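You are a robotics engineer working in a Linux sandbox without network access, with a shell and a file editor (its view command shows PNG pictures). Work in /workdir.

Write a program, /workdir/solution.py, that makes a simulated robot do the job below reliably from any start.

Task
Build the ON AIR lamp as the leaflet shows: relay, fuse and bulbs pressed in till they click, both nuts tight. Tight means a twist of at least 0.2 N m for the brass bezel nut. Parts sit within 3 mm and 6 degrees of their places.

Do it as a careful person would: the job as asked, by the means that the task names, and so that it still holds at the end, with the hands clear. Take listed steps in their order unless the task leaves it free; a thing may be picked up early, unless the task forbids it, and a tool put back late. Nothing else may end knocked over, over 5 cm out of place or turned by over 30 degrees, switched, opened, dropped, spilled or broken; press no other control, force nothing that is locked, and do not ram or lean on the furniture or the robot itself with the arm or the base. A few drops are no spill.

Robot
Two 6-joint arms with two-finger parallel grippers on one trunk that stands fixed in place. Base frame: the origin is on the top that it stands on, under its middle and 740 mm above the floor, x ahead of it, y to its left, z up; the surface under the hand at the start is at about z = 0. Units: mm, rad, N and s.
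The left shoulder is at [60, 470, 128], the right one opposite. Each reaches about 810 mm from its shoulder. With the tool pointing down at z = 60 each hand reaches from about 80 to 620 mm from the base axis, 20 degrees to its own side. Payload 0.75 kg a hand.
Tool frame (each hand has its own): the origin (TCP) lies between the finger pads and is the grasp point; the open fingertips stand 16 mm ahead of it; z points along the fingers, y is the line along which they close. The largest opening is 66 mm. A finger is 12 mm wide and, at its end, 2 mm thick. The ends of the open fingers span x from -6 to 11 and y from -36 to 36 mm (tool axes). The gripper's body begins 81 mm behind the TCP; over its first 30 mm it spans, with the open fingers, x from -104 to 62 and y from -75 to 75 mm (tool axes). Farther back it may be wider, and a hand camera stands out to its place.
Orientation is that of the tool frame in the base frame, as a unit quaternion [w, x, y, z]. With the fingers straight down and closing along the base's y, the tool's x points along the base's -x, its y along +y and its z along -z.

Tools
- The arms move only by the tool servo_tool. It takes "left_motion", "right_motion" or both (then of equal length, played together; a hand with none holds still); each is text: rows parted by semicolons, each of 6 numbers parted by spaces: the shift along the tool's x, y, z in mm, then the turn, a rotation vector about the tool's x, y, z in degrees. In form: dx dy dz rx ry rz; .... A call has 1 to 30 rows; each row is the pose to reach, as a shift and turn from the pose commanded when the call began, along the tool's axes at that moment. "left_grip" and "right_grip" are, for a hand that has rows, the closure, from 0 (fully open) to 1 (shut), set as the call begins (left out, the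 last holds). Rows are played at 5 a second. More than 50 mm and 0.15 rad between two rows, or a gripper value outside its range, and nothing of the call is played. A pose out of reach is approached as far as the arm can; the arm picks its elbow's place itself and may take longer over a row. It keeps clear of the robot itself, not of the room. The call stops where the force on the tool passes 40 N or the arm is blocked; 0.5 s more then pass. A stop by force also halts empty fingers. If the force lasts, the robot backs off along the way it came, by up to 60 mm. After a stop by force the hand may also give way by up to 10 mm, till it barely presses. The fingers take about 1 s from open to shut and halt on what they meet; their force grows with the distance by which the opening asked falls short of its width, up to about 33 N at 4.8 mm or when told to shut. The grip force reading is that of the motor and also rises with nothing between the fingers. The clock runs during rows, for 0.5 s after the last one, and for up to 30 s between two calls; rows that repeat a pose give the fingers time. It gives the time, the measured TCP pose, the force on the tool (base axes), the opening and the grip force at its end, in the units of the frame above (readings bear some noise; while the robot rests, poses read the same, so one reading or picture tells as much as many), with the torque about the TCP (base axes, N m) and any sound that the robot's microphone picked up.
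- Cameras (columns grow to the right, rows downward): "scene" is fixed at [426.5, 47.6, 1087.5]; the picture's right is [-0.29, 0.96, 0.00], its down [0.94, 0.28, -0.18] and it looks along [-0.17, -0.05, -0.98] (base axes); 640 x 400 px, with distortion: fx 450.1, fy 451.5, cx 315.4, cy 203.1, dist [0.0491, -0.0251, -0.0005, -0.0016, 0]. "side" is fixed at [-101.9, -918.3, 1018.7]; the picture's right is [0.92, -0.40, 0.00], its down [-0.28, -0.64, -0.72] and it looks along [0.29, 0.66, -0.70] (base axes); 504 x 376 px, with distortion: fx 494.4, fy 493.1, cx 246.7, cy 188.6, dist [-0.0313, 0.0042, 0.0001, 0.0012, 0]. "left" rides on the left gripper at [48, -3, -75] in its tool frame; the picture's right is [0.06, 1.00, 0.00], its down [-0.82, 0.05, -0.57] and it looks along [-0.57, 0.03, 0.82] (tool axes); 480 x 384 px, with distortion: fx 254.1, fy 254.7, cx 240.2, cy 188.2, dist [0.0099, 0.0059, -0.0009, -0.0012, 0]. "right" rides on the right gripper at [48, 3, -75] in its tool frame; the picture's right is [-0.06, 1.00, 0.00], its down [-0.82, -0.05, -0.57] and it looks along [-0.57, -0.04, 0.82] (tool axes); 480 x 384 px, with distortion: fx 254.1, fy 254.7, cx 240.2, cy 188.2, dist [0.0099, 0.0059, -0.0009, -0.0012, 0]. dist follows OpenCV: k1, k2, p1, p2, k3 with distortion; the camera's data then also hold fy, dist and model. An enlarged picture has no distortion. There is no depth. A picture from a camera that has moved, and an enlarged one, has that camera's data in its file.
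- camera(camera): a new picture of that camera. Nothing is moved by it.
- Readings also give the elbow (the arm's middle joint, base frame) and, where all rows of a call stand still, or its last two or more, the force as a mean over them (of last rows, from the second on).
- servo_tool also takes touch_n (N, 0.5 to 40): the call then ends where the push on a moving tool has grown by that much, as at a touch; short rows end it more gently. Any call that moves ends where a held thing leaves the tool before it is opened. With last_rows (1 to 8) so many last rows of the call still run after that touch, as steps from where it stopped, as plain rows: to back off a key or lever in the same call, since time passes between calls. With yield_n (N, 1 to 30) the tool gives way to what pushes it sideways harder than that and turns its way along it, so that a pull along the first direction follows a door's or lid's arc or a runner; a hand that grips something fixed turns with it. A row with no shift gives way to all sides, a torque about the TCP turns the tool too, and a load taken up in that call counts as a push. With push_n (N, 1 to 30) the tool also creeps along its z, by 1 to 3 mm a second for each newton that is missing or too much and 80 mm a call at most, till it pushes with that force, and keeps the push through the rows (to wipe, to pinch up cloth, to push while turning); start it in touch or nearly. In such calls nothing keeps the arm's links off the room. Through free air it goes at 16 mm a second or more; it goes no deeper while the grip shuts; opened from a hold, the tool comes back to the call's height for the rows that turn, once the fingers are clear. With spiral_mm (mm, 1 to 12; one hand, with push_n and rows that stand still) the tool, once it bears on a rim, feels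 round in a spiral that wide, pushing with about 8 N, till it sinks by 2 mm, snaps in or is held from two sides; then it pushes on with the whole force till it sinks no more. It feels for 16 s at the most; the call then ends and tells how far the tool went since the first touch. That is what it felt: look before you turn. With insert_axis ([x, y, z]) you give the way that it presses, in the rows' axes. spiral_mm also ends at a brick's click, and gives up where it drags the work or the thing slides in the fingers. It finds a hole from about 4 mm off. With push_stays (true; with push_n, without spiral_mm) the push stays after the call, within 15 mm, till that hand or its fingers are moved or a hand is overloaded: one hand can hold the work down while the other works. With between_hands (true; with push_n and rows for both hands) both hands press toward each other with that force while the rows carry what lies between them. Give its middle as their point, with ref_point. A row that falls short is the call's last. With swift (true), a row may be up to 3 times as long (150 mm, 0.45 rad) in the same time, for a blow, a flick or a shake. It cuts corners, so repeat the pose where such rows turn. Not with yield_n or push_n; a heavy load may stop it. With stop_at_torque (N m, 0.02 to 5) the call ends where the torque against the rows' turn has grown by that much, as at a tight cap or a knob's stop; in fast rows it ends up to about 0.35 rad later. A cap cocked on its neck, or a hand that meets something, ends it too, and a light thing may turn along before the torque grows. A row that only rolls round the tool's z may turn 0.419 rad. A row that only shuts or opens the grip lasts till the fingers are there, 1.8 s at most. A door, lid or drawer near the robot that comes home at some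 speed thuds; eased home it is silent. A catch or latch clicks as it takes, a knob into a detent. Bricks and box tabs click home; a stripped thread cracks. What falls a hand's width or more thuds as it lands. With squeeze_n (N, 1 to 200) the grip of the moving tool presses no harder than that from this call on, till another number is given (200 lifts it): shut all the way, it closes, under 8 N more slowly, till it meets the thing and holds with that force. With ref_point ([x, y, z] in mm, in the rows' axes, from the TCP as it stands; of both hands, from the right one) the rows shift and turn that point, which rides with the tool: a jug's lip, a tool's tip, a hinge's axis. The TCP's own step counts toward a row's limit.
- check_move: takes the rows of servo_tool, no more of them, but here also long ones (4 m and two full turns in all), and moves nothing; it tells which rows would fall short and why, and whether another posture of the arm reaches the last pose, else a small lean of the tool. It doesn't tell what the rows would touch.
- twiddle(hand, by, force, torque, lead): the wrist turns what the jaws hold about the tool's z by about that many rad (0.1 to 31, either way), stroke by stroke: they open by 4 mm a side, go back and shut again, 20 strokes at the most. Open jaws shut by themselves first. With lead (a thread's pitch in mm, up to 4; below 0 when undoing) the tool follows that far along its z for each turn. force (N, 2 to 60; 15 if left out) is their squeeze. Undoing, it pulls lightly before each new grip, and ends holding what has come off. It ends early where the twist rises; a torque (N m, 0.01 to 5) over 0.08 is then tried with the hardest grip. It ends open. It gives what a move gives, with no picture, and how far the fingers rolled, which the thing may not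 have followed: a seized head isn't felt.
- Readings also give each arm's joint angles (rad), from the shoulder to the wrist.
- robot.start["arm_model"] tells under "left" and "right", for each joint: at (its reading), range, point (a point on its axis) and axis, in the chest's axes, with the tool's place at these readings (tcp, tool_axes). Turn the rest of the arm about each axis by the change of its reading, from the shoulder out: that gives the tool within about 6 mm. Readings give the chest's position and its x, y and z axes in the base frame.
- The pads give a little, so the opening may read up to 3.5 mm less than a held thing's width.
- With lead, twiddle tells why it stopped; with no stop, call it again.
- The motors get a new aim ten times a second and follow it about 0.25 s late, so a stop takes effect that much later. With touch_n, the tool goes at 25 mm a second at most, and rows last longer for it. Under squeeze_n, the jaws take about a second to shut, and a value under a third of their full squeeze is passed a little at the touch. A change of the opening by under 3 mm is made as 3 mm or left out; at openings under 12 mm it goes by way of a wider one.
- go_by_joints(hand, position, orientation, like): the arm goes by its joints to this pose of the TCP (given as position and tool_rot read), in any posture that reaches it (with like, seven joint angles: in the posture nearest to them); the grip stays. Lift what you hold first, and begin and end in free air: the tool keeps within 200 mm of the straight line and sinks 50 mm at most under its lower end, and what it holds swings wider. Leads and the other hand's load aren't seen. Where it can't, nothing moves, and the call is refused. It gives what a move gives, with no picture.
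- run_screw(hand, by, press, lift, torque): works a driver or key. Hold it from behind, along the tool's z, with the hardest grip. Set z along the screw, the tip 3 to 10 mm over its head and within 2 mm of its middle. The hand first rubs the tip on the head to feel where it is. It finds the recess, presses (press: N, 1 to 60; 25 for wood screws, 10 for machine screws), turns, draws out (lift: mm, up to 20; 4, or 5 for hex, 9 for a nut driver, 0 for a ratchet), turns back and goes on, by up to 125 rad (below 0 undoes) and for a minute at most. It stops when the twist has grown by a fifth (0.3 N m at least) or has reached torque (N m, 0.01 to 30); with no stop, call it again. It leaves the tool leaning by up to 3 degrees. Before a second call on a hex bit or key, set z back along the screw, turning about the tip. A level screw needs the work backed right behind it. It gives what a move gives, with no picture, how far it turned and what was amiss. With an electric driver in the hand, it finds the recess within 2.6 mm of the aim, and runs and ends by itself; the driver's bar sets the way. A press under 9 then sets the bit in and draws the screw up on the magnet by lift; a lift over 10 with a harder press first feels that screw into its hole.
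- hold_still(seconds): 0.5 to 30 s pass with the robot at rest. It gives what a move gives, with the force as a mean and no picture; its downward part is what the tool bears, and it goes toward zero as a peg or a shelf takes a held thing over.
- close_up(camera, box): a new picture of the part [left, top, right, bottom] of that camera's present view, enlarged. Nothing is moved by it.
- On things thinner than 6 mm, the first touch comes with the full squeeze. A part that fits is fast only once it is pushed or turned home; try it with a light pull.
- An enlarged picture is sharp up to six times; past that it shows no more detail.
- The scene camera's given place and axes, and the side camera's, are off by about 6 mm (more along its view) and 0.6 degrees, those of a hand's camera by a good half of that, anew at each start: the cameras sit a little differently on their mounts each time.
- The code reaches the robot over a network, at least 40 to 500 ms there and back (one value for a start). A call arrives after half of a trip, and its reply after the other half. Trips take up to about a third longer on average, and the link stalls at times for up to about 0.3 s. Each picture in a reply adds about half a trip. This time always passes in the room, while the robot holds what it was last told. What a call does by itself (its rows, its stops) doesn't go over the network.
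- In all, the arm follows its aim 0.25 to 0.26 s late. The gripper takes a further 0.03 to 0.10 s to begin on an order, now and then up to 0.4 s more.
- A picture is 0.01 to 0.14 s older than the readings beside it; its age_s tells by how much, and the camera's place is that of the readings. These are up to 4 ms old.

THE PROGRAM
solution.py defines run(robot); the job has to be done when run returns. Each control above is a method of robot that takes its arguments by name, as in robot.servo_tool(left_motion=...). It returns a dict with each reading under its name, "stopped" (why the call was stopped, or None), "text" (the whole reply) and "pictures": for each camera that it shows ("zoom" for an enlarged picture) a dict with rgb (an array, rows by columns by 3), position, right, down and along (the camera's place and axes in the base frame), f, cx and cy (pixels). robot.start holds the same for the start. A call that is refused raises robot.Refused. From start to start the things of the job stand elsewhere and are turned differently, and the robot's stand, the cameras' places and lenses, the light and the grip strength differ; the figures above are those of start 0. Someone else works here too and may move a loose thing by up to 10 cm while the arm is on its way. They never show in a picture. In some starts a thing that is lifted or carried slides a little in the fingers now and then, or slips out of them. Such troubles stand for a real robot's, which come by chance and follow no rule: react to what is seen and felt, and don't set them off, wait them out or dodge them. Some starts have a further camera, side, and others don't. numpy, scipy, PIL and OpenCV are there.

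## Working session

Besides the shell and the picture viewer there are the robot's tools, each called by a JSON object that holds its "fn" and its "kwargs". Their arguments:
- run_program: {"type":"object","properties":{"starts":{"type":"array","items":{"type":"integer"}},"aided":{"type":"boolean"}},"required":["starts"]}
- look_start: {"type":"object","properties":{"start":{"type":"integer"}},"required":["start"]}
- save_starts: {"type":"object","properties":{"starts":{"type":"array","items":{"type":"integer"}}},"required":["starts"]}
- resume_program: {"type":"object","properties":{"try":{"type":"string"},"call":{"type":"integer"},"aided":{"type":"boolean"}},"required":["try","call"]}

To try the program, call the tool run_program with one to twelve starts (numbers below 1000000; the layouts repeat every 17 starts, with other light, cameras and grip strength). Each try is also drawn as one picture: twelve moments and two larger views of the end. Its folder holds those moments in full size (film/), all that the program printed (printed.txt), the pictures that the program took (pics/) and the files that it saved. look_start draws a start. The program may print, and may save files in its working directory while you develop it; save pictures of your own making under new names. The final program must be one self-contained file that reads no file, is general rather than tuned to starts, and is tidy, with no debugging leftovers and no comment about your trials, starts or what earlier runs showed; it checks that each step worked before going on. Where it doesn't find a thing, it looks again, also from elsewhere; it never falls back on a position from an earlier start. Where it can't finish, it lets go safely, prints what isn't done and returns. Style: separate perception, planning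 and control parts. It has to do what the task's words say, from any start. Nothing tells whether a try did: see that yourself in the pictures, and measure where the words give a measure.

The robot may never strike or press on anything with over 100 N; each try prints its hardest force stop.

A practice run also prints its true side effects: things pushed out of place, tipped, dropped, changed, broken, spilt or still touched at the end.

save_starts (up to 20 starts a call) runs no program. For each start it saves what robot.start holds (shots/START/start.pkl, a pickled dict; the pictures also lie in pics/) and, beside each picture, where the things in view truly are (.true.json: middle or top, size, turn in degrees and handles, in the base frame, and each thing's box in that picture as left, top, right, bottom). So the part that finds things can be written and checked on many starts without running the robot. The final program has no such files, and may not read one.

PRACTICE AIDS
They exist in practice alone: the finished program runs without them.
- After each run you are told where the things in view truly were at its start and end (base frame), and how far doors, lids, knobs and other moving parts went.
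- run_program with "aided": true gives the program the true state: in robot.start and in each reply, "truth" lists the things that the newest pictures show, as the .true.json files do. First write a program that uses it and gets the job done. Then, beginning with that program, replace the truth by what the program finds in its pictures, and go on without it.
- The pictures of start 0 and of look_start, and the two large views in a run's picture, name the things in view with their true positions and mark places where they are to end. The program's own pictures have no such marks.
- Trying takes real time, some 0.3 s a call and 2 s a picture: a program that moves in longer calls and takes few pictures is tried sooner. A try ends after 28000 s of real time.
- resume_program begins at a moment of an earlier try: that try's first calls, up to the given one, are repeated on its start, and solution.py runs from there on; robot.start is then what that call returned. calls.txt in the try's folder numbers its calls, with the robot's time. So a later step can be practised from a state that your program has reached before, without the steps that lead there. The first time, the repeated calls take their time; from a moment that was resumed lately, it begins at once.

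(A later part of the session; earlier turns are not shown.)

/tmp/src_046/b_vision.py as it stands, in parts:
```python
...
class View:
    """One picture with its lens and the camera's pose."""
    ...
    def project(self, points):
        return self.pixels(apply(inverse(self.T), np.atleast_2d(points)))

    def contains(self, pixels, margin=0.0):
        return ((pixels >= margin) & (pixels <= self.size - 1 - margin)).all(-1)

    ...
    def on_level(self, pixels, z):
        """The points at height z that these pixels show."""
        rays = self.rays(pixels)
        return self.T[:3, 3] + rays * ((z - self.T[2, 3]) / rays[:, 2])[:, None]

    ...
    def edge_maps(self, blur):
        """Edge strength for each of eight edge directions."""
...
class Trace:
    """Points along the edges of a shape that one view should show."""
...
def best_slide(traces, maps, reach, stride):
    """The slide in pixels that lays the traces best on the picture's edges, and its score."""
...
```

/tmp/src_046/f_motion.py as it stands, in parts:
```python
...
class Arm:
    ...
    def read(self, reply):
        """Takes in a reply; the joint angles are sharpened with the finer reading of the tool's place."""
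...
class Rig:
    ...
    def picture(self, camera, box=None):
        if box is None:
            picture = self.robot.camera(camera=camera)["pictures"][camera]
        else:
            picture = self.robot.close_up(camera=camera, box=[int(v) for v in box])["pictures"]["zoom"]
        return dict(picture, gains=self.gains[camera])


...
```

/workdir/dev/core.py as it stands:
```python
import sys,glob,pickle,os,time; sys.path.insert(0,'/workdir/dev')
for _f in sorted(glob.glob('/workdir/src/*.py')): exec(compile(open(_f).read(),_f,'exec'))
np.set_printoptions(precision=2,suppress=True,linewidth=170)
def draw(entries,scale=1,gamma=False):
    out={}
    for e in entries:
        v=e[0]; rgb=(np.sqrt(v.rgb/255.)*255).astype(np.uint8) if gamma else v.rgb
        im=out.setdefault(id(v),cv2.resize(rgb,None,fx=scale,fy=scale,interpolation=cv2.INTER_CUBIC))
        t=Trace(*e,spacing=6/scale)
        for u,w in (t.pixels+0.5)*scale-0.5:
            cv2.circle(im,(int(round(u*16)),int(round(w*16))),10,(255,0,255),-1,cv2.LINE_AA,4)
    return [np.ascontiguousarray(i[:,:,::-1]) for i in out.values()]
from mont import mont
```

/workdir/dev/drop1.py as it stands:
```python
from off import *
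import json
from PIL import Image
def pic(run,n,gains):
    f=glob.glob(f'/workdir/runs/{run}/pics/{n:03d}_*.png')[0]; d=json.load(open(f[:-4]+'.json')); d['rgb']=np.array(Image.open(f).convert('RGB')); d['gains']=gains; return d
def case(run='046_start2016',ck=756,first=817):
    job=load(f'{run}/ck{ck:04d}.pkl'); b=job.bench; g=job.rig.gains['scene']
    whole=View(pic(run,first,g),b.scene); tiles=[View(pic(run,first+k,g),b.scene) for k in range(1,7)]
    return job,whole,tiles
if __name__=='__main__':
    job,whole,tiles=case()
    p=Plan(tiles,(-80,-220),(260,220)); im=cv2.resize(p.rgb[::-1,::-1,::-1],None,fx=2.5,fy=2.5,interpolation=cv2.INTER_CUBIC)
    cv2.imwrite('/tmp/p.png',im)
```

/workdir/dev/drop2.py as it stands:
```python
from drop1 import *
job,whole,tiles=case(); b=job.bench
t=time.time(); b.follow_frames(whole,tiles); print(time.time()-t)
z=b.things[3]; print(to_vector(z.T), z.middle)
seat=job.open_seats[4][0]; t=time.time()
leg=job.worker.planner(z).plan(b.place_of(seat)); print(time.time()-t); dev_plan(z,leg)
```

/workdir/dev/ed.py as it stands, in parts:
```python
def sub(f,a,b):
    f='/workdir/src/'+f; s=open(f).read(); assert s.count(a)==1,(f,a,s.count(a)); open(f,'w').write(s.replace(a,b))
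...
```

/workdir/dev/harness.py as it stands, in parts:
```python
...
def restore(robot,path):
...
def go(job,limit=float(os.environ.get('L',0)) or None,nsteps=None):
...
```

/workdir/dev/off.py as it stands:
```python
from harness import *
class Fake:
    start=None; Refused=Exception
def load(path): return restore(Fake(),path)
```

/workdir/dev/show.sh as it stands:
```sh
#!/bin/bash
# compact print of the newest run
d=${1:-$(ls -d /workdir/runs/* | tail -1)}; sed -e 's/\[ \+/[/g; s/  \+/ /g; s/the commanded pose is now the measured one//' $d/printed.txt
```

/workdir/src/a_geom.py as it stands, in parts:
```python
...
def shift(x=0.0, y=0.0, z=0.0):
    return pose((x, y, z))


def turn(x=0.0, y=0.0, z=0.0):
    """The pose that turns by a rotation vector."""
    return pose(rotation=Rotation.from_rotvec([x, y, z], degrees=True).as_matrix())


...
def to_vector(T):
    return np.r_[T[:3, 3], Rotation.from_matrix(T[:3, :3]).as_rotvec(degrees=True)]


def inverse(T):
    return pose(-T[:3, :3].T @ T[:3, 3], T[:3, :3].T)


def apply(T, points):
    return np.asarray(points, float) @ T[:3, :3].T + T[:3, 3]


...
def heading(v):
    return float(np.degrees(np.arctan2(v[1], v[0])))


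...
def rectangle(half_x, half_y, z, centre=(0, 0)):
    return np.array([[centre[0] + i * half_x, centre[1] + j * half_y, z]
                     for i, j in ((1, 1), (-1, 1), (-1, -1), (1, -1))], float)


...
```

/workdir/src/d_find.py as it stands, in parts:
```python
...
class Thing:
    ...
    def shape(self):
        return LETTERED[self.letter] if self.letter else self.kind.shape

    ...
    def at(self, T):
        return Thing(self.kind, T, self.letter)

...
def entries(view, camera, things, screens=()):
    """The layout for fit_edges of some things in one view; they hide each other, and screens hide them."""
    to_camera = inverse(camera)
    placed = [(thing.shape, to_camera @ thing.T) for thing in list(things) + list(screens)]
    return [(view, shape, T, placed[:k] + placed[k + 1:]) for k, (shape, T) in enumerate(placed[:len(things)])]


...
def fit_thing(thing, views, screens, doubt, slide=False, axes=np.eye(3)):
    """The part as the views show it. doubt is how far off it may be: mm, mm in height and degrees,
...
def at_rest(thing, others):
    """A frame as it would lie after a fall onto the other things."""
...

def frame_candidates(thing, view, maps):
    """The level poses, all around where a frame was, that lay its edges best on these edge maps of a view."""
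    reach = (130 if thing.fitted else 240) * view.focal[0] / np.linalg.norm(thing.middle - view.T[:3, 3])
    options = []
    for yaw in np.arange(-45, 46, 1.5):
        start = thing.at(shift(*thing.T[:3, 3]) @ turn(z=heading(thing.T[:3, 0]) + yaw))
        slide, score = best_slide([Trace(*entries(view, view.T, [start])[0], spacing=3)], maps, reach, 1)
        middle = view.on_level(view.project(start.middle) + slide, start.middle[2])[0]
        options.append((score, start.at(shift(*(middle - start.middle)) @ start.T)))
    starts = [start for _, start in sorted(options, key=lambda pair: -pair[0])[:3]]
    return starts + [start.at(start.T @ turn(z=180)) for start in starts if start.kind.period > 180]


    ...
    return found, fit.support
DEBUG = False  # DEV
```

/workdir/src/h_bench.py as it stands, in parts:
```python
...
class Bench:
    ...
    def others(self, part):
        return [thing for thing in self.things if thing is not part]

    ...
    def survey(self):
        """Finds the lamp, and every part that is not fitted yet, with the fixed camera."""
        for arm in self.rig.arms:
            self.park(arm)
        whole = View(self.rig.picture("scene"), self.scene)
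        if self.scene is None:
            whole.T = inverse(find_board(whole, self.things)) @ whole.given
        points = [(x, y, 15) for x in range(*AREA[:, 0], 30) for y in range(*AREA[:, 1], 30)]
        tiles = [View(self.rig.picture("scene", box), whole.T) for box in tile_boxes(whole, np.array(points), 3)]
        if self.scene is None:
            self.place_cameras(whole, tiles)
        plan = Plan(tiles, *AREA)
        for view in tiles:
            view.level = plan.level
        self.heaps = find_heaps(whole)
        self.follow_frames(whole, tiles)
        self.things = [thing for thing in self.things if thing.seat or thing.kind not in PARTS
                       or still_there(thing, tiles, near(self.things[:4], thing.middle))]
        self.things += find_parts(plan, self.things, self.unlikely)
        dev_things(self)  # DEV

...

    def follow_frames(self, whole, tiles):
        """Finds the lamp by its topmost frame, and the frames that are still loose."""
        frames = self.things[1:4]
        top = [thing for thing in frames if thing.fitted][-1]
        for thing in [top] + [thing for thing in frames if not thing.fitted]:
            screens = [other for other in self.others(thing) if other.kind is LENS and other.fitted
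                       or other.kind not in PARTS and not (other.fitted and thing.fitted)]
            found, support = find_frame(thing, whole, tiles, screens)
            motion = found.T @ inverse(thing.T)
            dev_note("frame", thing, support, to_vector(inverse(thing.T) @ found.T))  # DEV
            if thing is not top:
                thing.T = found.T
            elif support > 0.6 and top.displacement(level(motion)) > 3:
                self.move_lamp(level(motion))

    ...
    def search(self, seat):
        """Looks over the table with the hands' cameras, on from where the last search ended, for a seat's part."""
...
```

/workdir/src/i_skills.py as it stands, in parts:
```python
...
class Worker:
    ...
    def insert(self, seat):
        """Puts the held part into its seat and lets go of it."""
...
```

View /tmp/p.png

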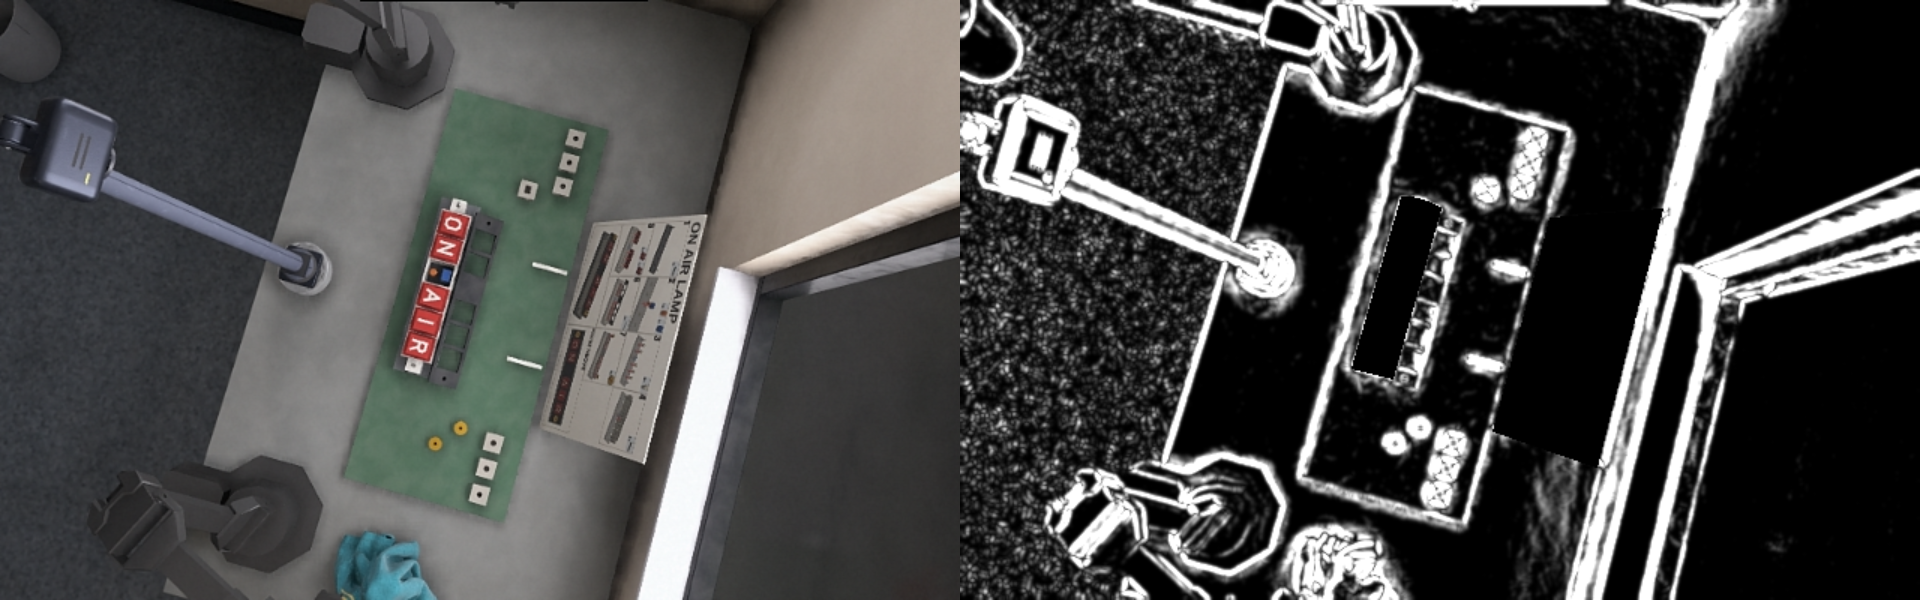

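```bash
cd /workdir; python - <<'E'
import sys; sys.path.insert(0,'dev')
from ed import *
s=open('src/d_find.py').read()
a=s.index('def frame_candidates('); b=s.index('DEBUG = False')
s=s[:a]+'''def covered(view, points):
    """The part of a view that the hull of these points covers, as a mask."""
    hull = cv2.convexHull(view.project(points).astype(np.int32))
    return cv2.fillConvexPoly(np.zeros(view.rgb.shape[:2], np.uint8), hull, 1) > 0


def frame_candidates(thing, view, mask):
    """The level poses, all around where a frame was, that lay it best on the edges in a part of a view."""
    reach = (130 if thing.fitted else 240) * view.focal[0] / np.linalg.norm(thing.middle - view.T[:3, 3])
    maps, options = view.edge_maps(1.0) * mask, []
    for yaw in np.arange(-45, 46, 1.5):
        start = thing.at(shift(*thing.T[:3, 3]) @ turn(z=heading(thing.T[:3, 0]) + yaw))
        slide, score = best_slide([Trace(*entries(view, view.T, [start])[0], spacing=3)], maps, reach, 1)
        middle = view.on_level(view.project(start.middle) + slide, start.middle[2])[0]
        options.append((score, start.at(shift(*(middle - start.middle)) @ start.T)))
    starts = [start for _, start in sorted(options, key=lambda pair: -pair[0])[:3]]
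    return starts + [start.at(start.T @ turn(z=180)) for start in starts if start.kind.period > 180]


def find_frame(thing, whole, tiles, screens):
    """The base, the grid or the bezel, looked for where it was and then all around; and the fit's support.

    The lamp's cells look much like a loose frame, so one is also sought with the lamp left out.
    """
    def refined(start):
        shown = [view for view in tiles if view.contains(view.project(apply(start.T, start.shape.corners[0]))).any()]
        return fit_thing(start, shown or [whole], screens, (4.0, 4.0, 2.0))
    found, fit = refined(thing)
    if fit.support < 0.8:
        table = covered(whole, rectangle(210, 450, MAT_TOP, (52, 0)))
        starts = frame_candidates(thing, whole, table)
        if not thing.fitted:
            lamp = np.vstack([apply(other.T, np.vstack(other.shape.corners)) for other in screens if other.fitted])
            starts += frame_candidates(thing, whole, table & ~covered(whole, lamp))
            starts = [at_rest(start, screens) for start in starts]
        found, fit = max([(found, fit)] + [refined(start) for start in starts], key=lambda pair: pair[1].support)
    return found, fit.support
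'''+s[b:]
open('src/d_find.py','w').write(s)
E
cd dev; python drop2.py; grep -h "frame bezel\|frame grid" ../runs/0[34]*/printed.txt -H | sed 's/ck [0-9]* *//' | python -c "
import sys,re,numpy as np
for l in sys.stdin:
    v=np.array(re.search(r'\[(.*)\]',l)[1].split(),float)
    if np.abs(v[:2]).max()>8 and '2016' not in l: print(re.sub(' +',' ',l.strip()))
"
```

```text
      frame grid 0.84 [ 0.67 -0.91  1.37  0.08  0.02  0.3 ]
      frame bezel 0.92 [-143.38   -9.2     0.49   -0.07   18.19   -0.46]
3.4500553607940674
[59.6  -9.44 18.56 -0.02 18.26 -0.47] [60.85 -9.45 22.36]
0.2816777229309082
   plan bezel: left lean 0B w55.2 gap 7 G[  2. -24.  18.] cost 0.2+0.9+0.0 stopover [-125.   30.    0.]
../runs/030_start1/printed.txt: frame grid 1.0 [-35.21 -66.02 0.43 0.01 0.22 -1.88]
../runs/030_start7/printed.txt:frame bezel 0.97 [-4.66 -8.62 -0.09 0.05 0.09 -3.85]
../runs/032_start12/printed.txt: frame bezel 0.66 [ 73.98 -9.62 -1.79 8.14 4.61 179.5 ]
../runs/032_start16/printed.txt: frame bezel 0.67 [ 78.17 -4.7 0.27 4.72 4.99 179.33]
../runs/032_start5/printed.txt: frame grid 1.0 [-18.85 33.12 -0.06 0.12 -0.22 3.15]
../runs/032_start8/printed.txt: frame grid 0.98 [-8.23 9.17 1.91 0.21 0.79 -0.35]
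../runs/033_start39/printed.txt: frame grid 1.0 [-19.11 32.92 -0.02 0.11 0.2 3.1 ]
../runs/033_start42/printed.txt: frame grid 0.99 [-8.14 8.83 -0.3 0.03 0.27 -0.28]
../runs/040_start1079/printed.txt: frame grid 0.98 [-8.26 9.96 -0.74 0.05 0.09 -0.36]
```

```bash
cd /workdir; pkill -f virt.py; cat /tmp/virt1.txt | tail -40; cat > solution.py <<'E'
import sys; sys.path.insert(0,'/workdir/dev')
from harness import *
def run(robot):
    go(restore(robot,'046_start2016/ck0756.pkl'))
E
```

```text
2 046_start2008/ 32s 2 stopovers 
3 046_start2007/ 31s 1 stopovers 
4 040_start54/ck 38s 2 stopovers 
5 040_start1073/ 62s 3 stopovers 
6 034_start61/ck 60s 2 stopovers 
7 046_start2019/ 38s 0 stopovers 
8 040_start54/ck 38s 3 stopovers the nut cannot be taken where it lies.x1
9 046_start2012/ 41s 3 stopovers 
10 044_start102/c 11s 1 stopovers 
11 032_start12/ck 40s 1 stopovers 
12 040_start1029/ 33s 1 stopovers 
```

{"fn": "resume_program", "kwargs": {"try": "046_start2016", "call": 756, "aided": true}}

```text
start 2016: the program ran to its end; ended at 2355 s after 364 calls; force stops 0; side effects: none; picture: runs/047_start2016/film.png
truly, at the start (base frame, mm): white reflector grid middle [370.0, 35.0, 32.0], turned -90.0 degrees; red letter lens middle [187.0, -345.0, 21.0], turned -64.0 degrees; red letter lens middle [153.0, -179.0, 15.0], turned 142.0 degrees; red letter lens middle [283.0, 289.0, 21.0], turned -176.0 degrees; red letter lens middle [509.0, 445.0, 18.0], turned 139.0 degrees; red letter lens middle [157.0, 285.0, 16.0], turned 111.0 degrees; black lamp bezel middle [463.0, 35.0, 22.0], turned -90.0 degrees; blue tally relay middle [308.0, 473.0, 9.0], turned -178.0 degrees; orange fuse carrier middle [533.0, -363.0, 7.0], turned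 60.0 degrees; push-in bulb middle [402.0, 334.0, 19.0], turned 65.0 degrees; push-in bulb middle [303.0, 423.0, 19.0], turned 12.0 degrees; push-in bulb middle [395.0, 476.0, 9.0], turned 110.0 degrees; push-in bulb middle [383.0, -263.0, 19.0], turned -31.0 degrees; push-in bulb middle [376.0, -158.0, 19.0], turned 81.0 degrees; brass bezel nut middle [377.0, -215.0, 17.0], turned 86.0 degrees; brass bezel nut middle [338.0, -256.0, 17.0], turned -96.0 degrees
truly, at the end (base frame, mm): white reflector grid middle [255.0, 34.0, 48.0], turned -91.0 degrees; red letter lens middle [258.0, 154.0, 71.0], turned -91.0 degrees; red letter lens middle [257.0, 106.0, 71.0], turned 89.0 degrees; red letter lens middle [256.0, 10.0, 71.0], turned -91.0 degrees; red letter lens middle [255.0, -38.0, 71.0], turned 89.0 degrees; red letter lens middle [254.0, -86.0, 71.0], turned -91.0 degrees; black lamp bezel middle [257.0, 34.0, 73.0], turned -91.0 degrees; blue tally relay middle [269.0, 58.0, 35.0], turned 89.0 degrees; push-in bulb middle [256.0, 10.0, 37.0], turned -158.0 degrees; push-in bulb middle [258.0, 106.0, 37.0], turned 149.0 degrees; push-in bulb middle [258.0, 154.0, 37.0], turned 180.0 degrees; push-in bulb middle [254.0, -86.0, 37.0], turned -151.0 degrees; brass bezel nut middle [259.0, 192.0, 83.0], turned -129.0 degrees; brass bezel nut middle [253.0, -124.0, 83.0], turned -118.0 degrees; teal t-shirt middle [319.0, -534.0, 36.0], its own corners (two of the hem, then the upper outer ends) [[395.0, -537.0, 1.0], [312.0, -563.0, 2.0], [291.0, -445.0, 10.0], [374.0, -600.0, 1.0]], the middle of its top edge [236.0, -476.0, 2.0], 17% lying open
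```

```bash
cd /workdir; bash dev/show.sh runs/047_start2016 | head -60 | cut -c1-170; bash dev/show.sh runs/047_start2016 | tail -8 | cut -c1-170
```

```text
 frame grid 0.84 [0.68 -0.91 1.39 0.08 0.01 0.3 ]
 frame bezel 0.92 [-143.38 -9.2 0.5 -0.07 18.19 -0.46]
 survey: be[61,-9] nu[,,78,-291] nu[,117,-250]
ck 764 SEAT bezel [0. 0.] t=1643
 #1 examine bezel score 0.92 moved [-0. -0.1 0.4] [-0. 0. 0.] cal 0.2/0.07(0.98,42)
 plan bezel: left lean 0B w55.2 gap 7 G[2. -24. 18.] cost 0.2+0.9+0.0 stopover [-125. 30. 0.]
 #2 hover bezel score 0.87 moved [0. -0.1 -0. ] [0. -0.1 0. ] cal 0.1/0.05(1.00,44)
 grasp off [0.52 -0.3 -0.34] closed 54.7 55.2
 #3 in hand bezel score 0.99 moved [0.5 -0.1 -0.1] [-0.1 0.2 -0.1] cal 0.1/0.03(0.95,38)
 #4 in hand bezel score 0.99 moved [0. 0. -0.2] [0.1 -0.2 0. ] cal 0.1/0.06(1.00,67)
 #5 examine bezel score 0.93 moved [-0.2 -0. 0.1] [-0.2 -0.1 -0.1] cal 0.7/0.25(0.96,80)
 plan bezel: left lean 0A w58 gap 7 G[-2. 0. 18.] cost 0.0+0.9+0.0 
 #6 hover bezel score 0.90 moved [0. -0.1 0.1] [0. -0.1 0. ] cal 0.3/0.05(1.00,209)
 grasp off [0.4 -0.04 0.38] closed 57.6 58
 #7 in hand bezel score 0.93 moved [0.2 0.1 0.1] [-0.1 0.1 0. ] cal 0.4/0.06(1.00,178)
 #8 in hand bezel score 0.95 moved [-0. -0. 0.] [0.1 -0. 0. ] cal 0.5/0.07(0.99,116)
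 seat [0. 0.] 0.0 0
 lined up 0.3 8 sunk 3.72 [0.25 -0.18] [-1.5 1. 0. ]
 inserted [0.78 -0.64 0.01] 0.15 [2.1 -3.4 8.5] False
 #9 in hand bezel score 0.85 moved [-0.1 0. 0. ] [-0.1 -0.1 0. ] 
 seat [-0.2 0.01] 0.96 141
 #10 inspect bezel score 0.94 moved [0.4 -0.5 0.4] [0.2 -0.2 -0. ] cal 0.2/0.09(0.98,260)
 height 1.02 
ck 836 SEAT nut [0. 158.] t=1792
 #11 examine nut score 0.93 moved [0.2 -0.2 -0.6] [-1.9 1.6 -0. ] cal 0.5/0.09(0.98,169)
 plan nut: right lean 50B w25.2 gap 7 G[8.5 0. 20.5] cost 0.7+1.9+0.8 
 #12 hover nut score 0.67 moved [-0.1 -0. 0.1] [0.2 0.1 -0. ] cal 0.4/0.12(0.93,255)
 grasp off [0.27 1.09 -0.59] closed 24.8 25.2
 #13 in hand nut score 0.70 moved [-1.1 0.2 -0.8] [-0.1 0.9 0.1] cal 0.5/0.08(0.95,252)
 #14 in hand nut score 0.96 moved [0. 0.1 -0. ] [-0.1 0.1 0.1] cal 0.2/0.11(0.93,265)
 seat [-0.01 0.09] 0.49 35
 lined up 0.32 4 sunk 0.81 [0.82 0.66] [-1.4 -3.2 4. ]
 aimed anew [0.82 0.66]
 lined up 0.6 11 sunk 0.14 [2.03 0.66] [-4.7 -10.1 2.2]
 aimed anew [1.54 0.26]
 lined up 1.13 12 sunk 4.05 [1.65 -0.37] [-3.1 -7.5 0.4]
 inserted [0.43 0.82 9.1 ] 0.12 [-1.6 -3.9 8. ] False
 #15 in hand nut score 0.68 moved [0.2 -0.2 0.2] [-0.1 5.5 0. ] 
 seat [0.01 0.01] 0.98 47
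 #16 inspect nut score 0.92 moved [-0. 0. 5.7] [0.1 -0.2 0. ] cal 0.1/0.11(0.98,113)
 height 5.74 
 #17 on stud nut score 0.89 moved [0.1 -0.5 0. ] [-0. 0. 0.] 
 #18 on stud nut score 0.87 moved [-0.1 0.1 0. ] [-0. -0. 0.] 
 centred 0.63 4 [0.18 0.48 0.15]
 stroke 164.72 0.1 -0.01 24.7 [-0.28 -0.17 -0.62]
 #19 on stud nut score 0.90 moved [-0.2 -0. -0. ] [-0. -0. 0.] 
 centred 0.45 4 [0.36 -0.22 0.51]
 stroke 164.72 0.04 0.03 24.7 [0.06 0.15 -0.64]
 #20 on stud nut score 0.89 moved [-0.1 0.1 -0.1] [-0. -0. 0.] 
 centred 0.63 2 [0.55 0.2 -0.16]
 stroke 164.71 0.07 -0.01 23.0 [0.11 -0.02 -0.34]
 #21 on stud nut score 0.88 moved [-0.2 -0.1 0. ] [-0. -0. 0.] 
 centred 0.57 0 [0.57 0.06 0.02]
 stroke 164.77 0.08 0.03 23.0 [0.9 -0.69 -0.54]
 #22 on stud nut score 0.87 moved [0.2 0.2 0. ] [-0. -0. 0.] 
 centred 0.48 2 [0.27 -0.44 -0.24]
 stroke 165.01 0.06 0.01 23.0 [0.46 -0.94 -0.32]
 #23 on stud nut score 0.90 moved [-0.6 0.3 0.1] [-0. -0. 0.] 
 centred 0.66 3 [-0.04 -0.05 -0.18]
 stroke 164.89 0.07 0.01 24.7 [0.02 -0.09 -0.23]
 stroke 30.31 0.03 0.06 24.1 [0.09 0.15 -0.08]
 tight [0. 0.35] [0.28]
 seat [-0.26 0.64] 0.91 149
 #40 inspect nut score 0.95 moved [-0.1 -0. 0.3] [0.3 0.1 0. ] cal 0.9/0.05(0.95,178)
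 height 0.3 
The lamp is built.
real 1130 cpu 33
 
```

View /workdir/runs/047_start2016/film.png

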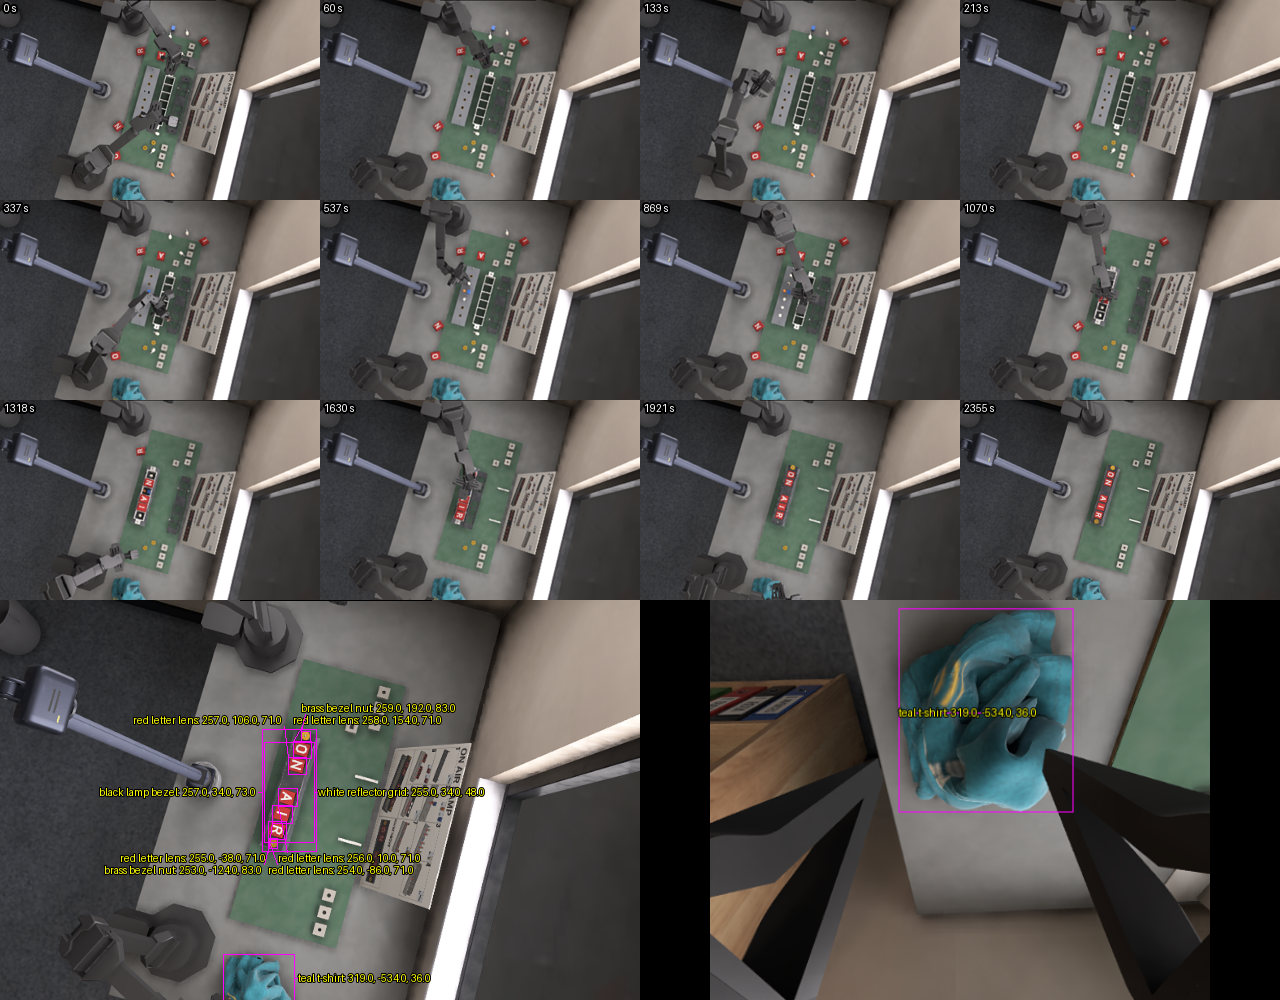

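```bash
cd /workdir; cat > dev/drop4.py <<'E'
from drop1 import *
import re
rng=np.random.default_rng(1)
for d in sorted(glob.glob('/workdir/runs/046_*')+glob.glob('/workdir/runs/040_*')):
    run=os.path.basename(d); ck=int(re.findall(r'\d+',os.path.basename(sorted(glob.glob(d+'/ck*.pkl'))[0]))[0])
    job=load(f'{run}/ck{ck:04d}.pkl'); b=job.bench; g=job.rig.gains['scene']
    names=sorted(os.path.basename(f) for f in glob.glob(d+'/pics/*.png') if 'scene' in f or 'zoom' in f)
    names=[n for n in names if not n.startswith('000')]
    k=next(i for i,n in enumerate(names) if 'scene' in n); zs=list(itertools.takewhile(lambda n:'zoom' in n,names[k+1:]))
    whole=View(pic(run,int(names[k][:3]),g),b.scene); tiles=[View(pic(run,int(n[:3]),g),b.scene) for n in zs]
    out=[]
    for i in (2,3,2,3):
        th=b.things[i]; a=rng.uniform(0,6.28); r=rng.uniform(30,100)
        guess=th.at(shift(r*np.cos(a),r*np.sin(a))@th.T@turn(z=rng.uniform(-25,25)))
        screens=[o for o in b.others(th) if o.kind not in PARTS]
        f,s=find_frame(guess,whole,tiles,screens); e=to_vector(inverse(th.T)@f.T)
        if th.kind is GRID: e[5]=(e[5]+90)%180-90
        out.append('%s %.2f %s'%(th.kind.name[0],s,'ok' if np.abs(e[:3]).max()<3 and np.abs(e[3:]).max()<3 else e.round()))
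    print(run,' | '.join(out),flush=True)
E
cd dev; timeout 560 python drop4.py
```

```text
040_start1016 g 1.00 ok | b 0.42 [ -82.    2.   30.   -0.    5. -180.] | g 1.00 ok | b 0.45 [82. 13.  0. -0. -1.  1.]
040_start1026 g 1.00 ok | b 0.63 [-93.  -0.  35.  -0.  -0. 180.] | g 1.00 ok | b 0.70 [-93.   2.  27.  -1.   0. 180.]
040_start1029 g 0.99 ok | b 0.40 [-86.  -2.  34.  -1.  -0. 176.] | g 0.99 ok | b 0.39 [ -84.    2.   36.  -12.    0. -180.]
040_start1041 g 0.99 ok | b 0.63 [-93.  -0.  36.   2.   0.   1.] | g 0.99 ok | b 0.67 [-93.  -0.  37.   0.  -4. 180.]
040_start1058 g 0.89 [ 0. -4. -0.  0.  0.  0.] | b 0.48 [-92.   2.  39.  -1.  -5.  -1.] | g 1.00 ok | b 0.46 [-92.   4.  39.  -1.  -8.  -0.]
040_start1061 g 1.00 ok | b 0.48 [-96.  -0.  42.   4.   1.  -1.] | g 1.00 ok | b 0.50 [-96.  -1.  42.   1.  -7. 179.]
040_start1073 g 0.99 ok | b 0.39 [-90.   2.  34.  -0.  -2.  -6.] | g 0.99 ok | b 0.52 [-89.  -3.  30.  -1.  -2.  -0.]
040_start1079 g 0.98 ok | b 0.49 [-106.   35.   37.   -0.    0.  176.] | g 0.80 [ 0.  3.  1. -0.  0.  0.] | b 0.48 [-107.   37.   36.   -1.    0.  176.]
040_start1084 g 1.00 ok | b 0.40 [-88.   4.  33.  -5.   2. 178.] | g 1.00 ok | b 0.51 [ -91.    1.   36.    1.    2. -180.]
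040_start54 g 1.00 ok | b 0.57 [-93.   4.  37.  -2.  -0.  -0.] | g 1.00 ok | b 0.57 [-93.   3.  37.  -2.  -0.  -0.]
040_start57 g 0.92 ok | b 0.52 [-97.  -1.  35.   4.  -6. 180.] | g 0.92 ok | b 0.55 [-97.   2.  35.   5.   2.  -0.]
040_start70 g 1.00 ok | b 0.45 [-81.  -1.  35.   8.  -0. 179.] | g 1.00 ok | b 0.41 [ -80.    2.   35.  -10.    3. -179.]
046_start2006 g 1.00 ok | b 0.37 [-79.   4.  34.   6.   2. 178.] | g 1.00 ok | b 0.35 [-83.   2.  38.  19.  -3. 178.]
046_start2007 g 1.00 ok | b 0.56 [-89.   1.  37.   1.   0.  -2.] | g 1.00 ok | b 0.56 [-87.  -0.  31.   2.  -0.  -2.]
046_start2008 g 0.81 [ 0. -4. -0.  0. -0.  0.] | b 0.37 [ -83.    2.   38.  -20.    0. -179.] | g 1.00 ok | b 0.38 [ -82.    2.   37.  -29.    0. -178.]
046_start2010 g 1.00 ok | b 0.47 [-97.  -4.  35.   2.   1.  -1.] | g 1.00 ok | b 0.52 [ -95.   -0.   33.   -0.    3. -180.]
046_start2012 g 1.00 ok | b 0.55 [ -94.   -4.   38.    2.    4. -180.] | g 1.00 ok | b 0.61 [ -94.   -0.   36.    2.    4. -180.]
046_start2016 g 1.00 ok | b 0.88 [-93.   1.  32.  -1.  -0.  -0.] | g 1.00 ok | b 0.88 [-93.   1.  32.  -1.  -1.  -0.]
046_start2017 g 0.88 ok | b 0.74 [-95.   1.  26. -14.   0. 179.] | g 0.88 ok | b 0.74 [-92.   0.  37.  -3.   2.   0.]
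046_start2018 g 1.00 ok | b 0.49 [-96.  -4.  38.   4.   7.  -0.] | g 1.00 ok | b 0.53 [-95.  -0.  46.  12.  -1. 179.]
046_start2019 g 1.00 ok | b 0.59 [-91.  -3.  40.   3.  -6.   1.] | g 1.00 ok | b 0.46 [-89.   1.  36.   2.   1.  -0.]
046_start2020 g 1.00 ok | b 0.69 [-90.  -0.  36.   1.   0.   0.] | g 1.00 ok | b 0.69 [-90.  -0.  36.   1.  -0.   0.]
046_start2021 g 1.00 ok | b 0.54 [-90.   1.  37.  -3.  -7.  -0.] | g 1.00 ok | b 0.51 [-90.   1.  37.  -3.  -5.  -0.]
046_start2022 g 0.99 ok | b 0.50 [-93.  -3.  36.   1.  -0.   2.] | g 0.99 ok | b 0.51 [ -92.    3.   36.    1.   -1. -179.]
```

```bash
cd /workdir; python - <<'E'
import sys; sys.path.insert(0,'dev')
from ed import *
sub('d_find.py','''    The lamp's cells look much like a loose frame, so one is also sought with the lamp left out.
''','''    The frames look much alike, so a loose one is also sought with the others left out.
''')
sub('d_find.py','''            lamp = np.vstack([apply(other.T, np.vstack(other.shape.corners)) for other in screens if other.fitted])
            starts += frame_candidates(thing, whole, table & ~covered(whole, lamp))
''','''            taken = [covered(whole, apply(other.T, other.shape.cloud)) for other in screens if other.kind is not BOARD]
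            starts += frame_candidates(thing, whole, table & ~np.any(taken, 0))
''')
E
cd dev; timeout 570 python drop4.py; python drop2.py
```

```text
040_start1016 g 1.00 ok | b 0.99 ok | g 1.00 ok | b 0.99 ok
040_start1026 g 1.00 ok | b 0.63 [-93.  -0.  35.  -0.  -0. 180.] | g 1.00 ok | b 0.70 [-93.   2.  27.  -1.   0. 180.]
040_start1029 g 0.99 ok | b 0.99 ok | g 0.99 ok | b 0.99 ok
040_start1041 g 0.99 ok | b 0.99 ok | g 0.99 ok | b 0.99 ok
040_start1058 g 0.89 [ 0. -4. -0.  0.  0.  0.] | b 0.99 ok | g 1.00 ok | b 0.99 ok
040_start1061 g 1.00 ok | b 0.99 ok | g 1.00 ok | b 0.99 ok
040_start1073 g 0.99 ok | b 0.99 ok | g 0.99 ok | b 0.76 [-1. -7.  2.  2.  0.  1.]
040_start1079 g 0.98 ok | b 0.67 [  0. -10.   1.   0.  -0.  -0.] | g 0.80 [ 0.  3.  1. -0.  0.  0.] | b 0.96 ok
040_start1084 g 1.00 ok | b 0.99 ok | g 1.00 ok | b 0.99 ok
040_start54 g 1.00 ok | b 0.57 [-93.   4.  37.  -2.  -0.  -0.] | g 1.00 ok | b 0.57 [-93.   3.  37.  -2.  -0.  -0.]
040_start57 g 0.92 ok | b 0.52 [-97.  -1.  35.   4.  -6. 180.] | g 0.92 ok | b 0.55 [-97.   2.  35.   5.   2.  -0.]
040_start70 g 1.00 ok | b 0.98 ok | g 1.00 ok | b 0.98 ok
046_start2006 g 1.00 ok | b 0.98 ok | g 1.00 ok | b 0.98 ok
046_start2007 g 1.00 ok | b 0.99 ok | g 1.00 ok | b 0.99 ok
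046_start2008 g 0.81 [ 0. -4. -0.  0. -0.  0.] | b 0.97 ok | g 1.00 ok | b 0.97 ok
046_start2010 g 1.00 ok | b 0.96 ok | g 1.00 ok | b 0.52 [ -95.   -0.   33.   -0.    3. -180.]
046_start2012 g 1.00 ok | b 0.55 [ -94.   -4.   38.    2.    4. -180.] | g 1.00 ok | b 0.61 [ -94.   -0.   36.    2.    4. -180.]
046_start2016 g 1.00 ok | b 0.98 ok | g 1.00 ok | b 0.88 [-93.   1.  32.  -1.  -1.  -0.]
046_start2017 g 0.88 ok | b 0.74 [-95.   1.  26. -14.   0. 179.] | g 0.88 ok | b 0.74 [-92.   0.  37.  -3.   2.   0.]
046_start2018 g 1.00 ok | b 0.49 [-96.  -4.  38.   4.   7.  -0.] | g 1.00 ok | b 0.97 ok
046_start2019 g 1.00 ok | b 0.99 ok | g 1.00 ok | b 0.99 ok
046_start2020 g 1.00 ok | b 0.99 ok | g 1.00 ok | b 0.99 ok
046_start2021 g 1.00 ok | b 0.97 ok | g 1.00 ok | b 0.97 ok
046_start2022 g 0.99 ok | b 0.95 ok | g 0.99 ok | b 0.95 ok
      frame grid 0.84 [ 0.67 -0.91  1.37  0.08  0.02  0.3 ]
      frame bezel 0.92 [-143.38   -9.2     0.48   -0.07   18.19   -0.46]
3.840672731399536
[59.59 -9.45 18.55 -0.02 18.27 -0.47] [60.85 -9.45 22.35]
0.37897348403930664
   plan bezel: left lean 0B w55.2 gap 7 G[  2. -24.  18.] cost 0.2+0.9+0.0 stopover [-125.   30.    0.]
```

```bash
cd /workdir; cat > dev/drop5.py <<'E'
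from drop1 import *
import re
def survey_of(d):
    run=os.path.basename(d); ck=int(re.findall(r'\d+',os.path.basename(sorted(glob.glob(d+'/ck*.pkl'))[0]))[0])
    job=load(f'{run}/ck{ck:04d}.pkl'); b=job.bench; g=job.rig.gains['scene']
    names=sorted(os.path.basename(f) for f in glob.glob(d+'/pics/*.png') if 'scene' in f or 'zoom' in f)
    names=[n for n in names if not n.startswith('000')]
    k=next(i for i,n in enumerate(names) if 'scene' in n); zs=list(itertools.takewhile(lambda n:'zoom' in n,names[k+1:]))
    return b,View(pic(run,int(names[k][:3]),g),b.scene),[View(pic(run,int(n[:3]),g),b.scene) for n in zs]
if __name__=='__main__':
  ims=[]
  for r in ('040_start1026','040_start54','046_start2012','046_start2017'):
    b,whole,tiles=survey_of('/workdir/runs/'+r); th=b.things[3]; screens=[o for o in b.others(th) if o.kind not in PARTS]
    table = covered(whole, rectangle(210, 450, MAT_TOP, (52, 0)))
    taken = [covered(whole, apply(other.T, other.shape.cloud)) for other in screens if other.kind is not BOARD]
    m=table&~np.any(taken,0)
    print(r,whole.size,tiles[0].size,len(tiles),[to_vector(s.T)[[0,1,5]].round() for s in frame_candidates(th,whole,m)[:3]], best_slide([Trace(*entries(whole, whole.T, [th])[0], spacing=3)], whole.edge_maps(1.0)*m, 2, 1))
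    e=np.dstack([np.clip(whole.edge_maps(1.0).max(0)*m*600,0,255).astype(np.uint8)]*3); u,v=whole.project((130,0,20))[0].astype(int)
    ims+=[cv2.resize(cv2.copyMakeBorder(i,150,150,150,150,0)[v+30:v+270,u+30:u+270],None,fx=1.8,fy=1.8) for i in (whole.rgb[:,:,::-1],e)]
  cv2.imwrite('/tmp/p.png',np.vstack([np.hstack(ims[:4]),np.hstack(ims[4:])]))
E
cd dev; python drop5.py
```

```text
040_start1026 [640 400] [640 397] 3 [array([ 189., -195.,   -4.]), array([ 189., -195.,   -3.]), array([ 189., -195.,   -6.])] (array([ 0, -1]), 0.20599787163011957)
040_start54 [640 400] [640 397] 8 [array([ 177., -239.,    3.]), array([ 177., -239.,    2.]), array([ 189., -238.,   -4.])] (array([0, 0]), 0.17355922942465923)
046_start2012 [640 400] [640 397] 7 [array([-56., -88.,  -0.]), array([-56., -88.,   1.]), array([-57., -83.,  -2.])] (array([0, 0]), 0.16916860613906592)
046_start2017 [640 400] [640 397] 7 [array([ 193., -236.,   -7.]), array([ 198., -236.,   -9.]), array([ 200., -239.,  -12.])] (array([ 0, -1]), 0.14188654956921853)
```

View /tmp/p.png

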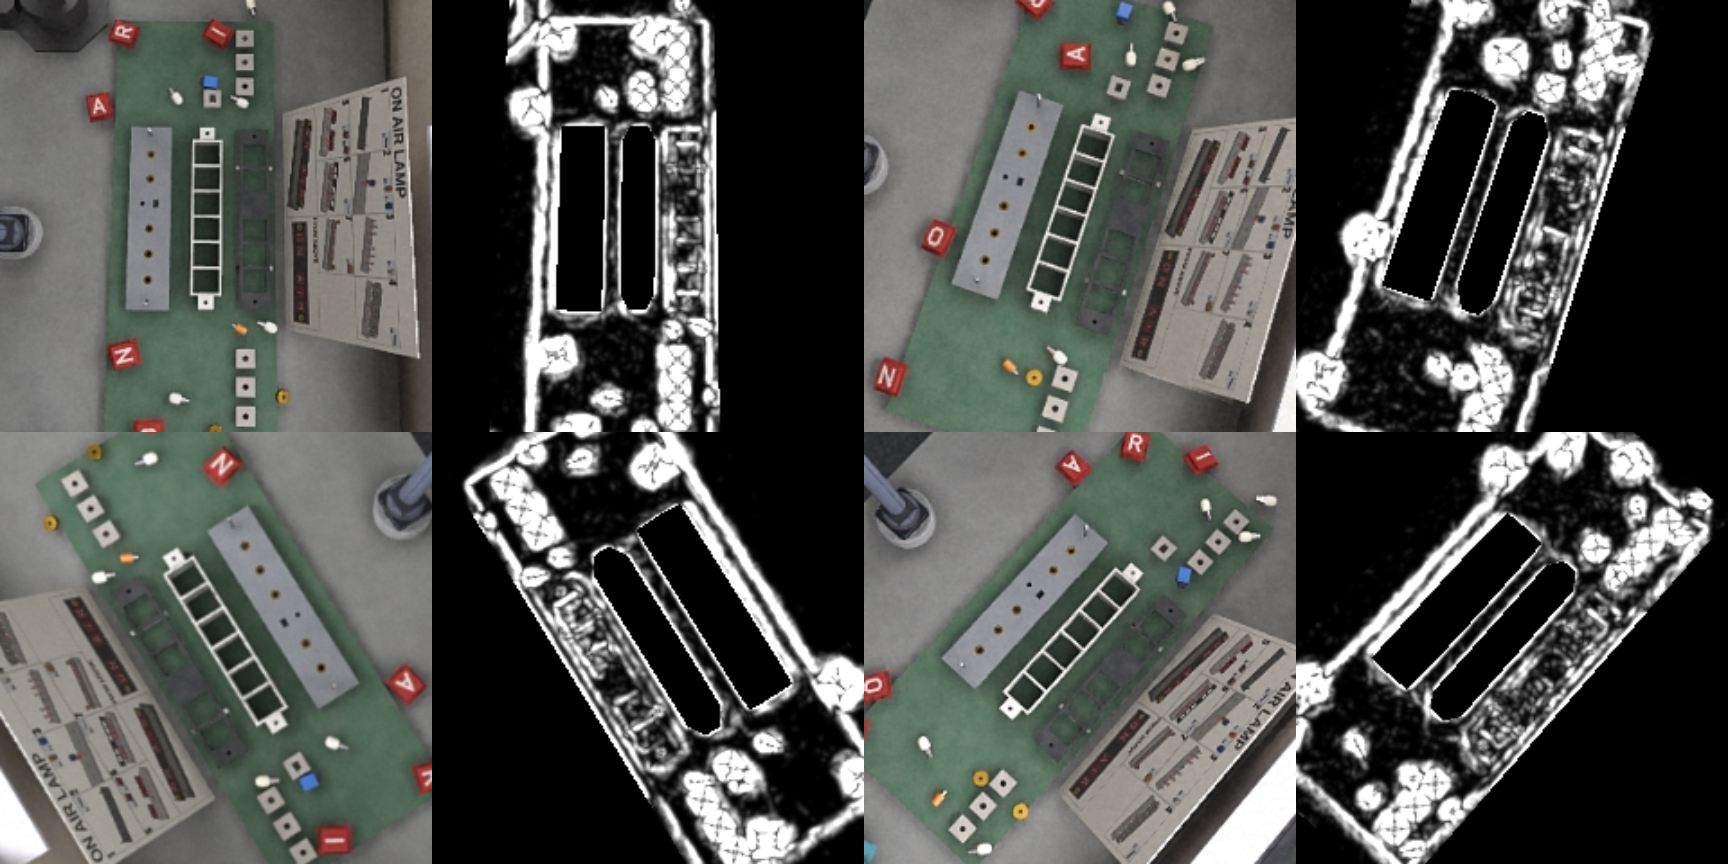

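```bash
cd /workdir; python - <<'E'
import sys; sys.path.insert(0,'dev')
from ed import *
s=open('src/d_find.py').read()
a=s.index('def covered('); b=s.index('DEBUG = False')
s=s[:a]+'''def mosaic(tiles, points):
    """One view of these points, pieced together from enlargements of one camera's picture."""
    first = tiles[0]
    pixels = first.project(points)
    centre, (width, height) = first.centre - pixels.min(0), np.ptp(pixels, axis=0).astype(int)
    rgb = np.zeros((height, width, 3), np.uint8)
    for tile in tiles:
        scale = first.focal / tile.focal
        cv2.warpAffine(tile.rgb, np.c_[np.diag(scale), centre - scale * tile.centre], (width, height), rgb,
                       borderMode=cv2.BORDER_TRANSPARENT)
    right, down, along, position = first.T[:3].T
    return View(dict(rgb=rgb, f=first.focal[0], fy=first.focal[1], cx=centre[0], cy=centre[1],
                     right=right, down=down, along=along, position=position))


def covered(view, points):
    """The part of a view that the hull of these points covers, as a mask."""
    hull = cv2.convexHull(view.project(points).astype(np.int32))
    return cv2.fillConvexPoly(np.zeros(view.rgb.shape[:2], np.uint8), hull, 1) > 0


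def frame_candidates(thing, view, mask):
    """The level poses, all around where a frame was, that lay it best on the edges in a part of a view."""
    scale = view.focal[0] / np.linalg.norm(thing.middle - view.T[:3, 3])
    maps, options = view.edge_maps(1.3 * scale) * mask, []
    for yaw in np.arange(-45, 46, 1.5):
        start = thing.at(shift(*thing.T[:3, 3]) @ turn(z=heading(thing.T[:3, 0]) + yaw))
        trace = Trace(*entries(view, view.T, [start])[0], spacing=7 * scale)
        slide, score = best_slide([trace], maps, (130 if thing.fitted else 240) * scale, 2)
        middle = view.on_level(view.project(start.middle) + slide, start.middle[2])[0]
        options.append((score, start.at(shift(*(middle - start.middle)) @ start.T)))
    starts = [start for _, start in sorted(options, key=lambda pair: -pair[0])[:3]]
    return starts + [start.at(start.T @ turn(z=180)) for start in starts if start.kind.period > 180]


def find_frame(thing, tiles, screens):
    """The base, the grid or the bezel, looked for where it was and then all around; and the fit's support.

    The frames look much alike, so a loose one is also sought with the others left out.
    """
    def refined(start):
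        shown = [view for view in tiles if view.contains(view.project(apply(start.T, start.shape.cloud))).any()]
        return fit_thing(start, shown or tiles, screens, (4.0, 4.0, 2.0))
    found, fit = refined(thing)
    if fit.support < 0.8:
        table = rectangle(210, 450, MAT_TOP, (52, 0))
        view = mosaic(tiles, np.vstack([table, rectangle(200, 200, MAT_TOP, thing.middle)]))
        starts = frame_candidates(thing, view, covered(view, table))
        if not thing.fitted:
            taken = [covered(view, apply(other.T, other.shape.cloud)) for other in screens if other.kind is not BOARD]
            starts += frame_candidates(thing, view, covered(view, table) & ~np.any(taken, 0))
            starts = [at_rest(start, screens) for start in starts]
        options = [(found, fit)] + [refined(start) for start in starts]
        found, fit = refined(max(options, key=lambda pair: pair[1].support)[0])
    return found, fit.support
'''+s[b:]
open('src/d_find.py','w').write(s)
sub('h_bench.py','self.follow_frames(whole, tiles)','self.follow_frames(tiles)')
sub('h_bench.py','def follow_frames(self, whole, tiles)','def follow_frames(self, tiles)')
sub('h_bench.py','find_frame(thing, whole, tiles, screens)','find_frame(thing, tiles, screens)')
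E
sed -i 's/find_frame(guess,whole,tiles/find_frame(guess,tiles/' dev/drop4.py; sed -i 's/follow_frames(whole,tiles)/follow_frames(tiles)/' dev/drop2.py
cd dev; python drop2.py; timeout 540 python drop4.py
```

```text
      frame grid 0.84 [ 0.67 -0.91  1.37  0.08  0.02  0.3 ]
      frame bezel 0.92 [-143.41   -9.21    0.55   -0.1    18.39   -0.47]
6.32545280456543
[59.57 -9.45 18.62 -0.04 18.46 -0.47] [60.83 -9.46 22.42]
0.2865946292877197
   plan bezel: left lean 0B w55.2 gap 7 G[  2. -24.  18.] cost 0.2+0.9+0.0 stopover [-125.   30.    0.]
040_start1016 g 0.82 [ 0. -4. -0.  0.  0.  0.] | b 0.99 ok | g 1.00 ok | b 0.99 ok
040_start1026 g 1.00 ok | b 0.99 ok | g 1.00 ok | b 0.99 ok
040_start1029 g 0.99 ok | b 0.99 ok | g 0.99 ok | b 0.99 ok
040_start1041 g 0.99 ok | b 0.99 ok | g 0.99 ok | b 0.99 ok
040_start1058 g 0.89 [ 0. -4. -0.  0.  0.  0.] | b 0.99 ok | g 1.00 ok | b 0.99 ok
040_start1061 g 1.00 ok | b 0.99 ok | g 1.00 ok | b 0.99 ok
040_start1073 g 0.99 ok | b 0.98 ok | g 0.99 ok | b 0.77 [ 0. -7. -1.  0. -0.  0.]
040_start1079 g 0.62 [  0. -49.   1.  -0.  -0.   0.] | b 0.96 ok | g 0.62 [  0. -49.   1.  -0.  -0.   0.] | b 0.97 ok
040_start1084 g 1.00 ok | b 0.99 ok | g 1.00 ok | b 0.99 ok
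040_start54 g 1.00 ok | b 0.99 ok | g 1.00 ok | b 0.99 ok
040_start57 g 0.92 ok | b 0.97 ok | g 0.92 ok | b 0.97 ok
040_start70 g 1.00 ok | b 0.98 ok | g 1.00 ok | b 0.98 ok
046_start2006 g 1.00 ok | b 0.98 ok | g 1.00 ok | b 0.98 ok
046_start2007 g 1.00 ok | b 0.99 ok | g 1.00 ok | b 0.99 ok
046_start2008 g 0.81 [ 0. -4. -0.  0. -0.  0.] | b 0.97 ok | g 1.00 ok | b 0.97 ok
046_start2010 g 0.85 [ 0.  2.  2. -3.  0.  1.] | b 0.96 ok | g 1.00 ok | b 0.78 [ 1.  8.  3.  0. -1. -0.]
```

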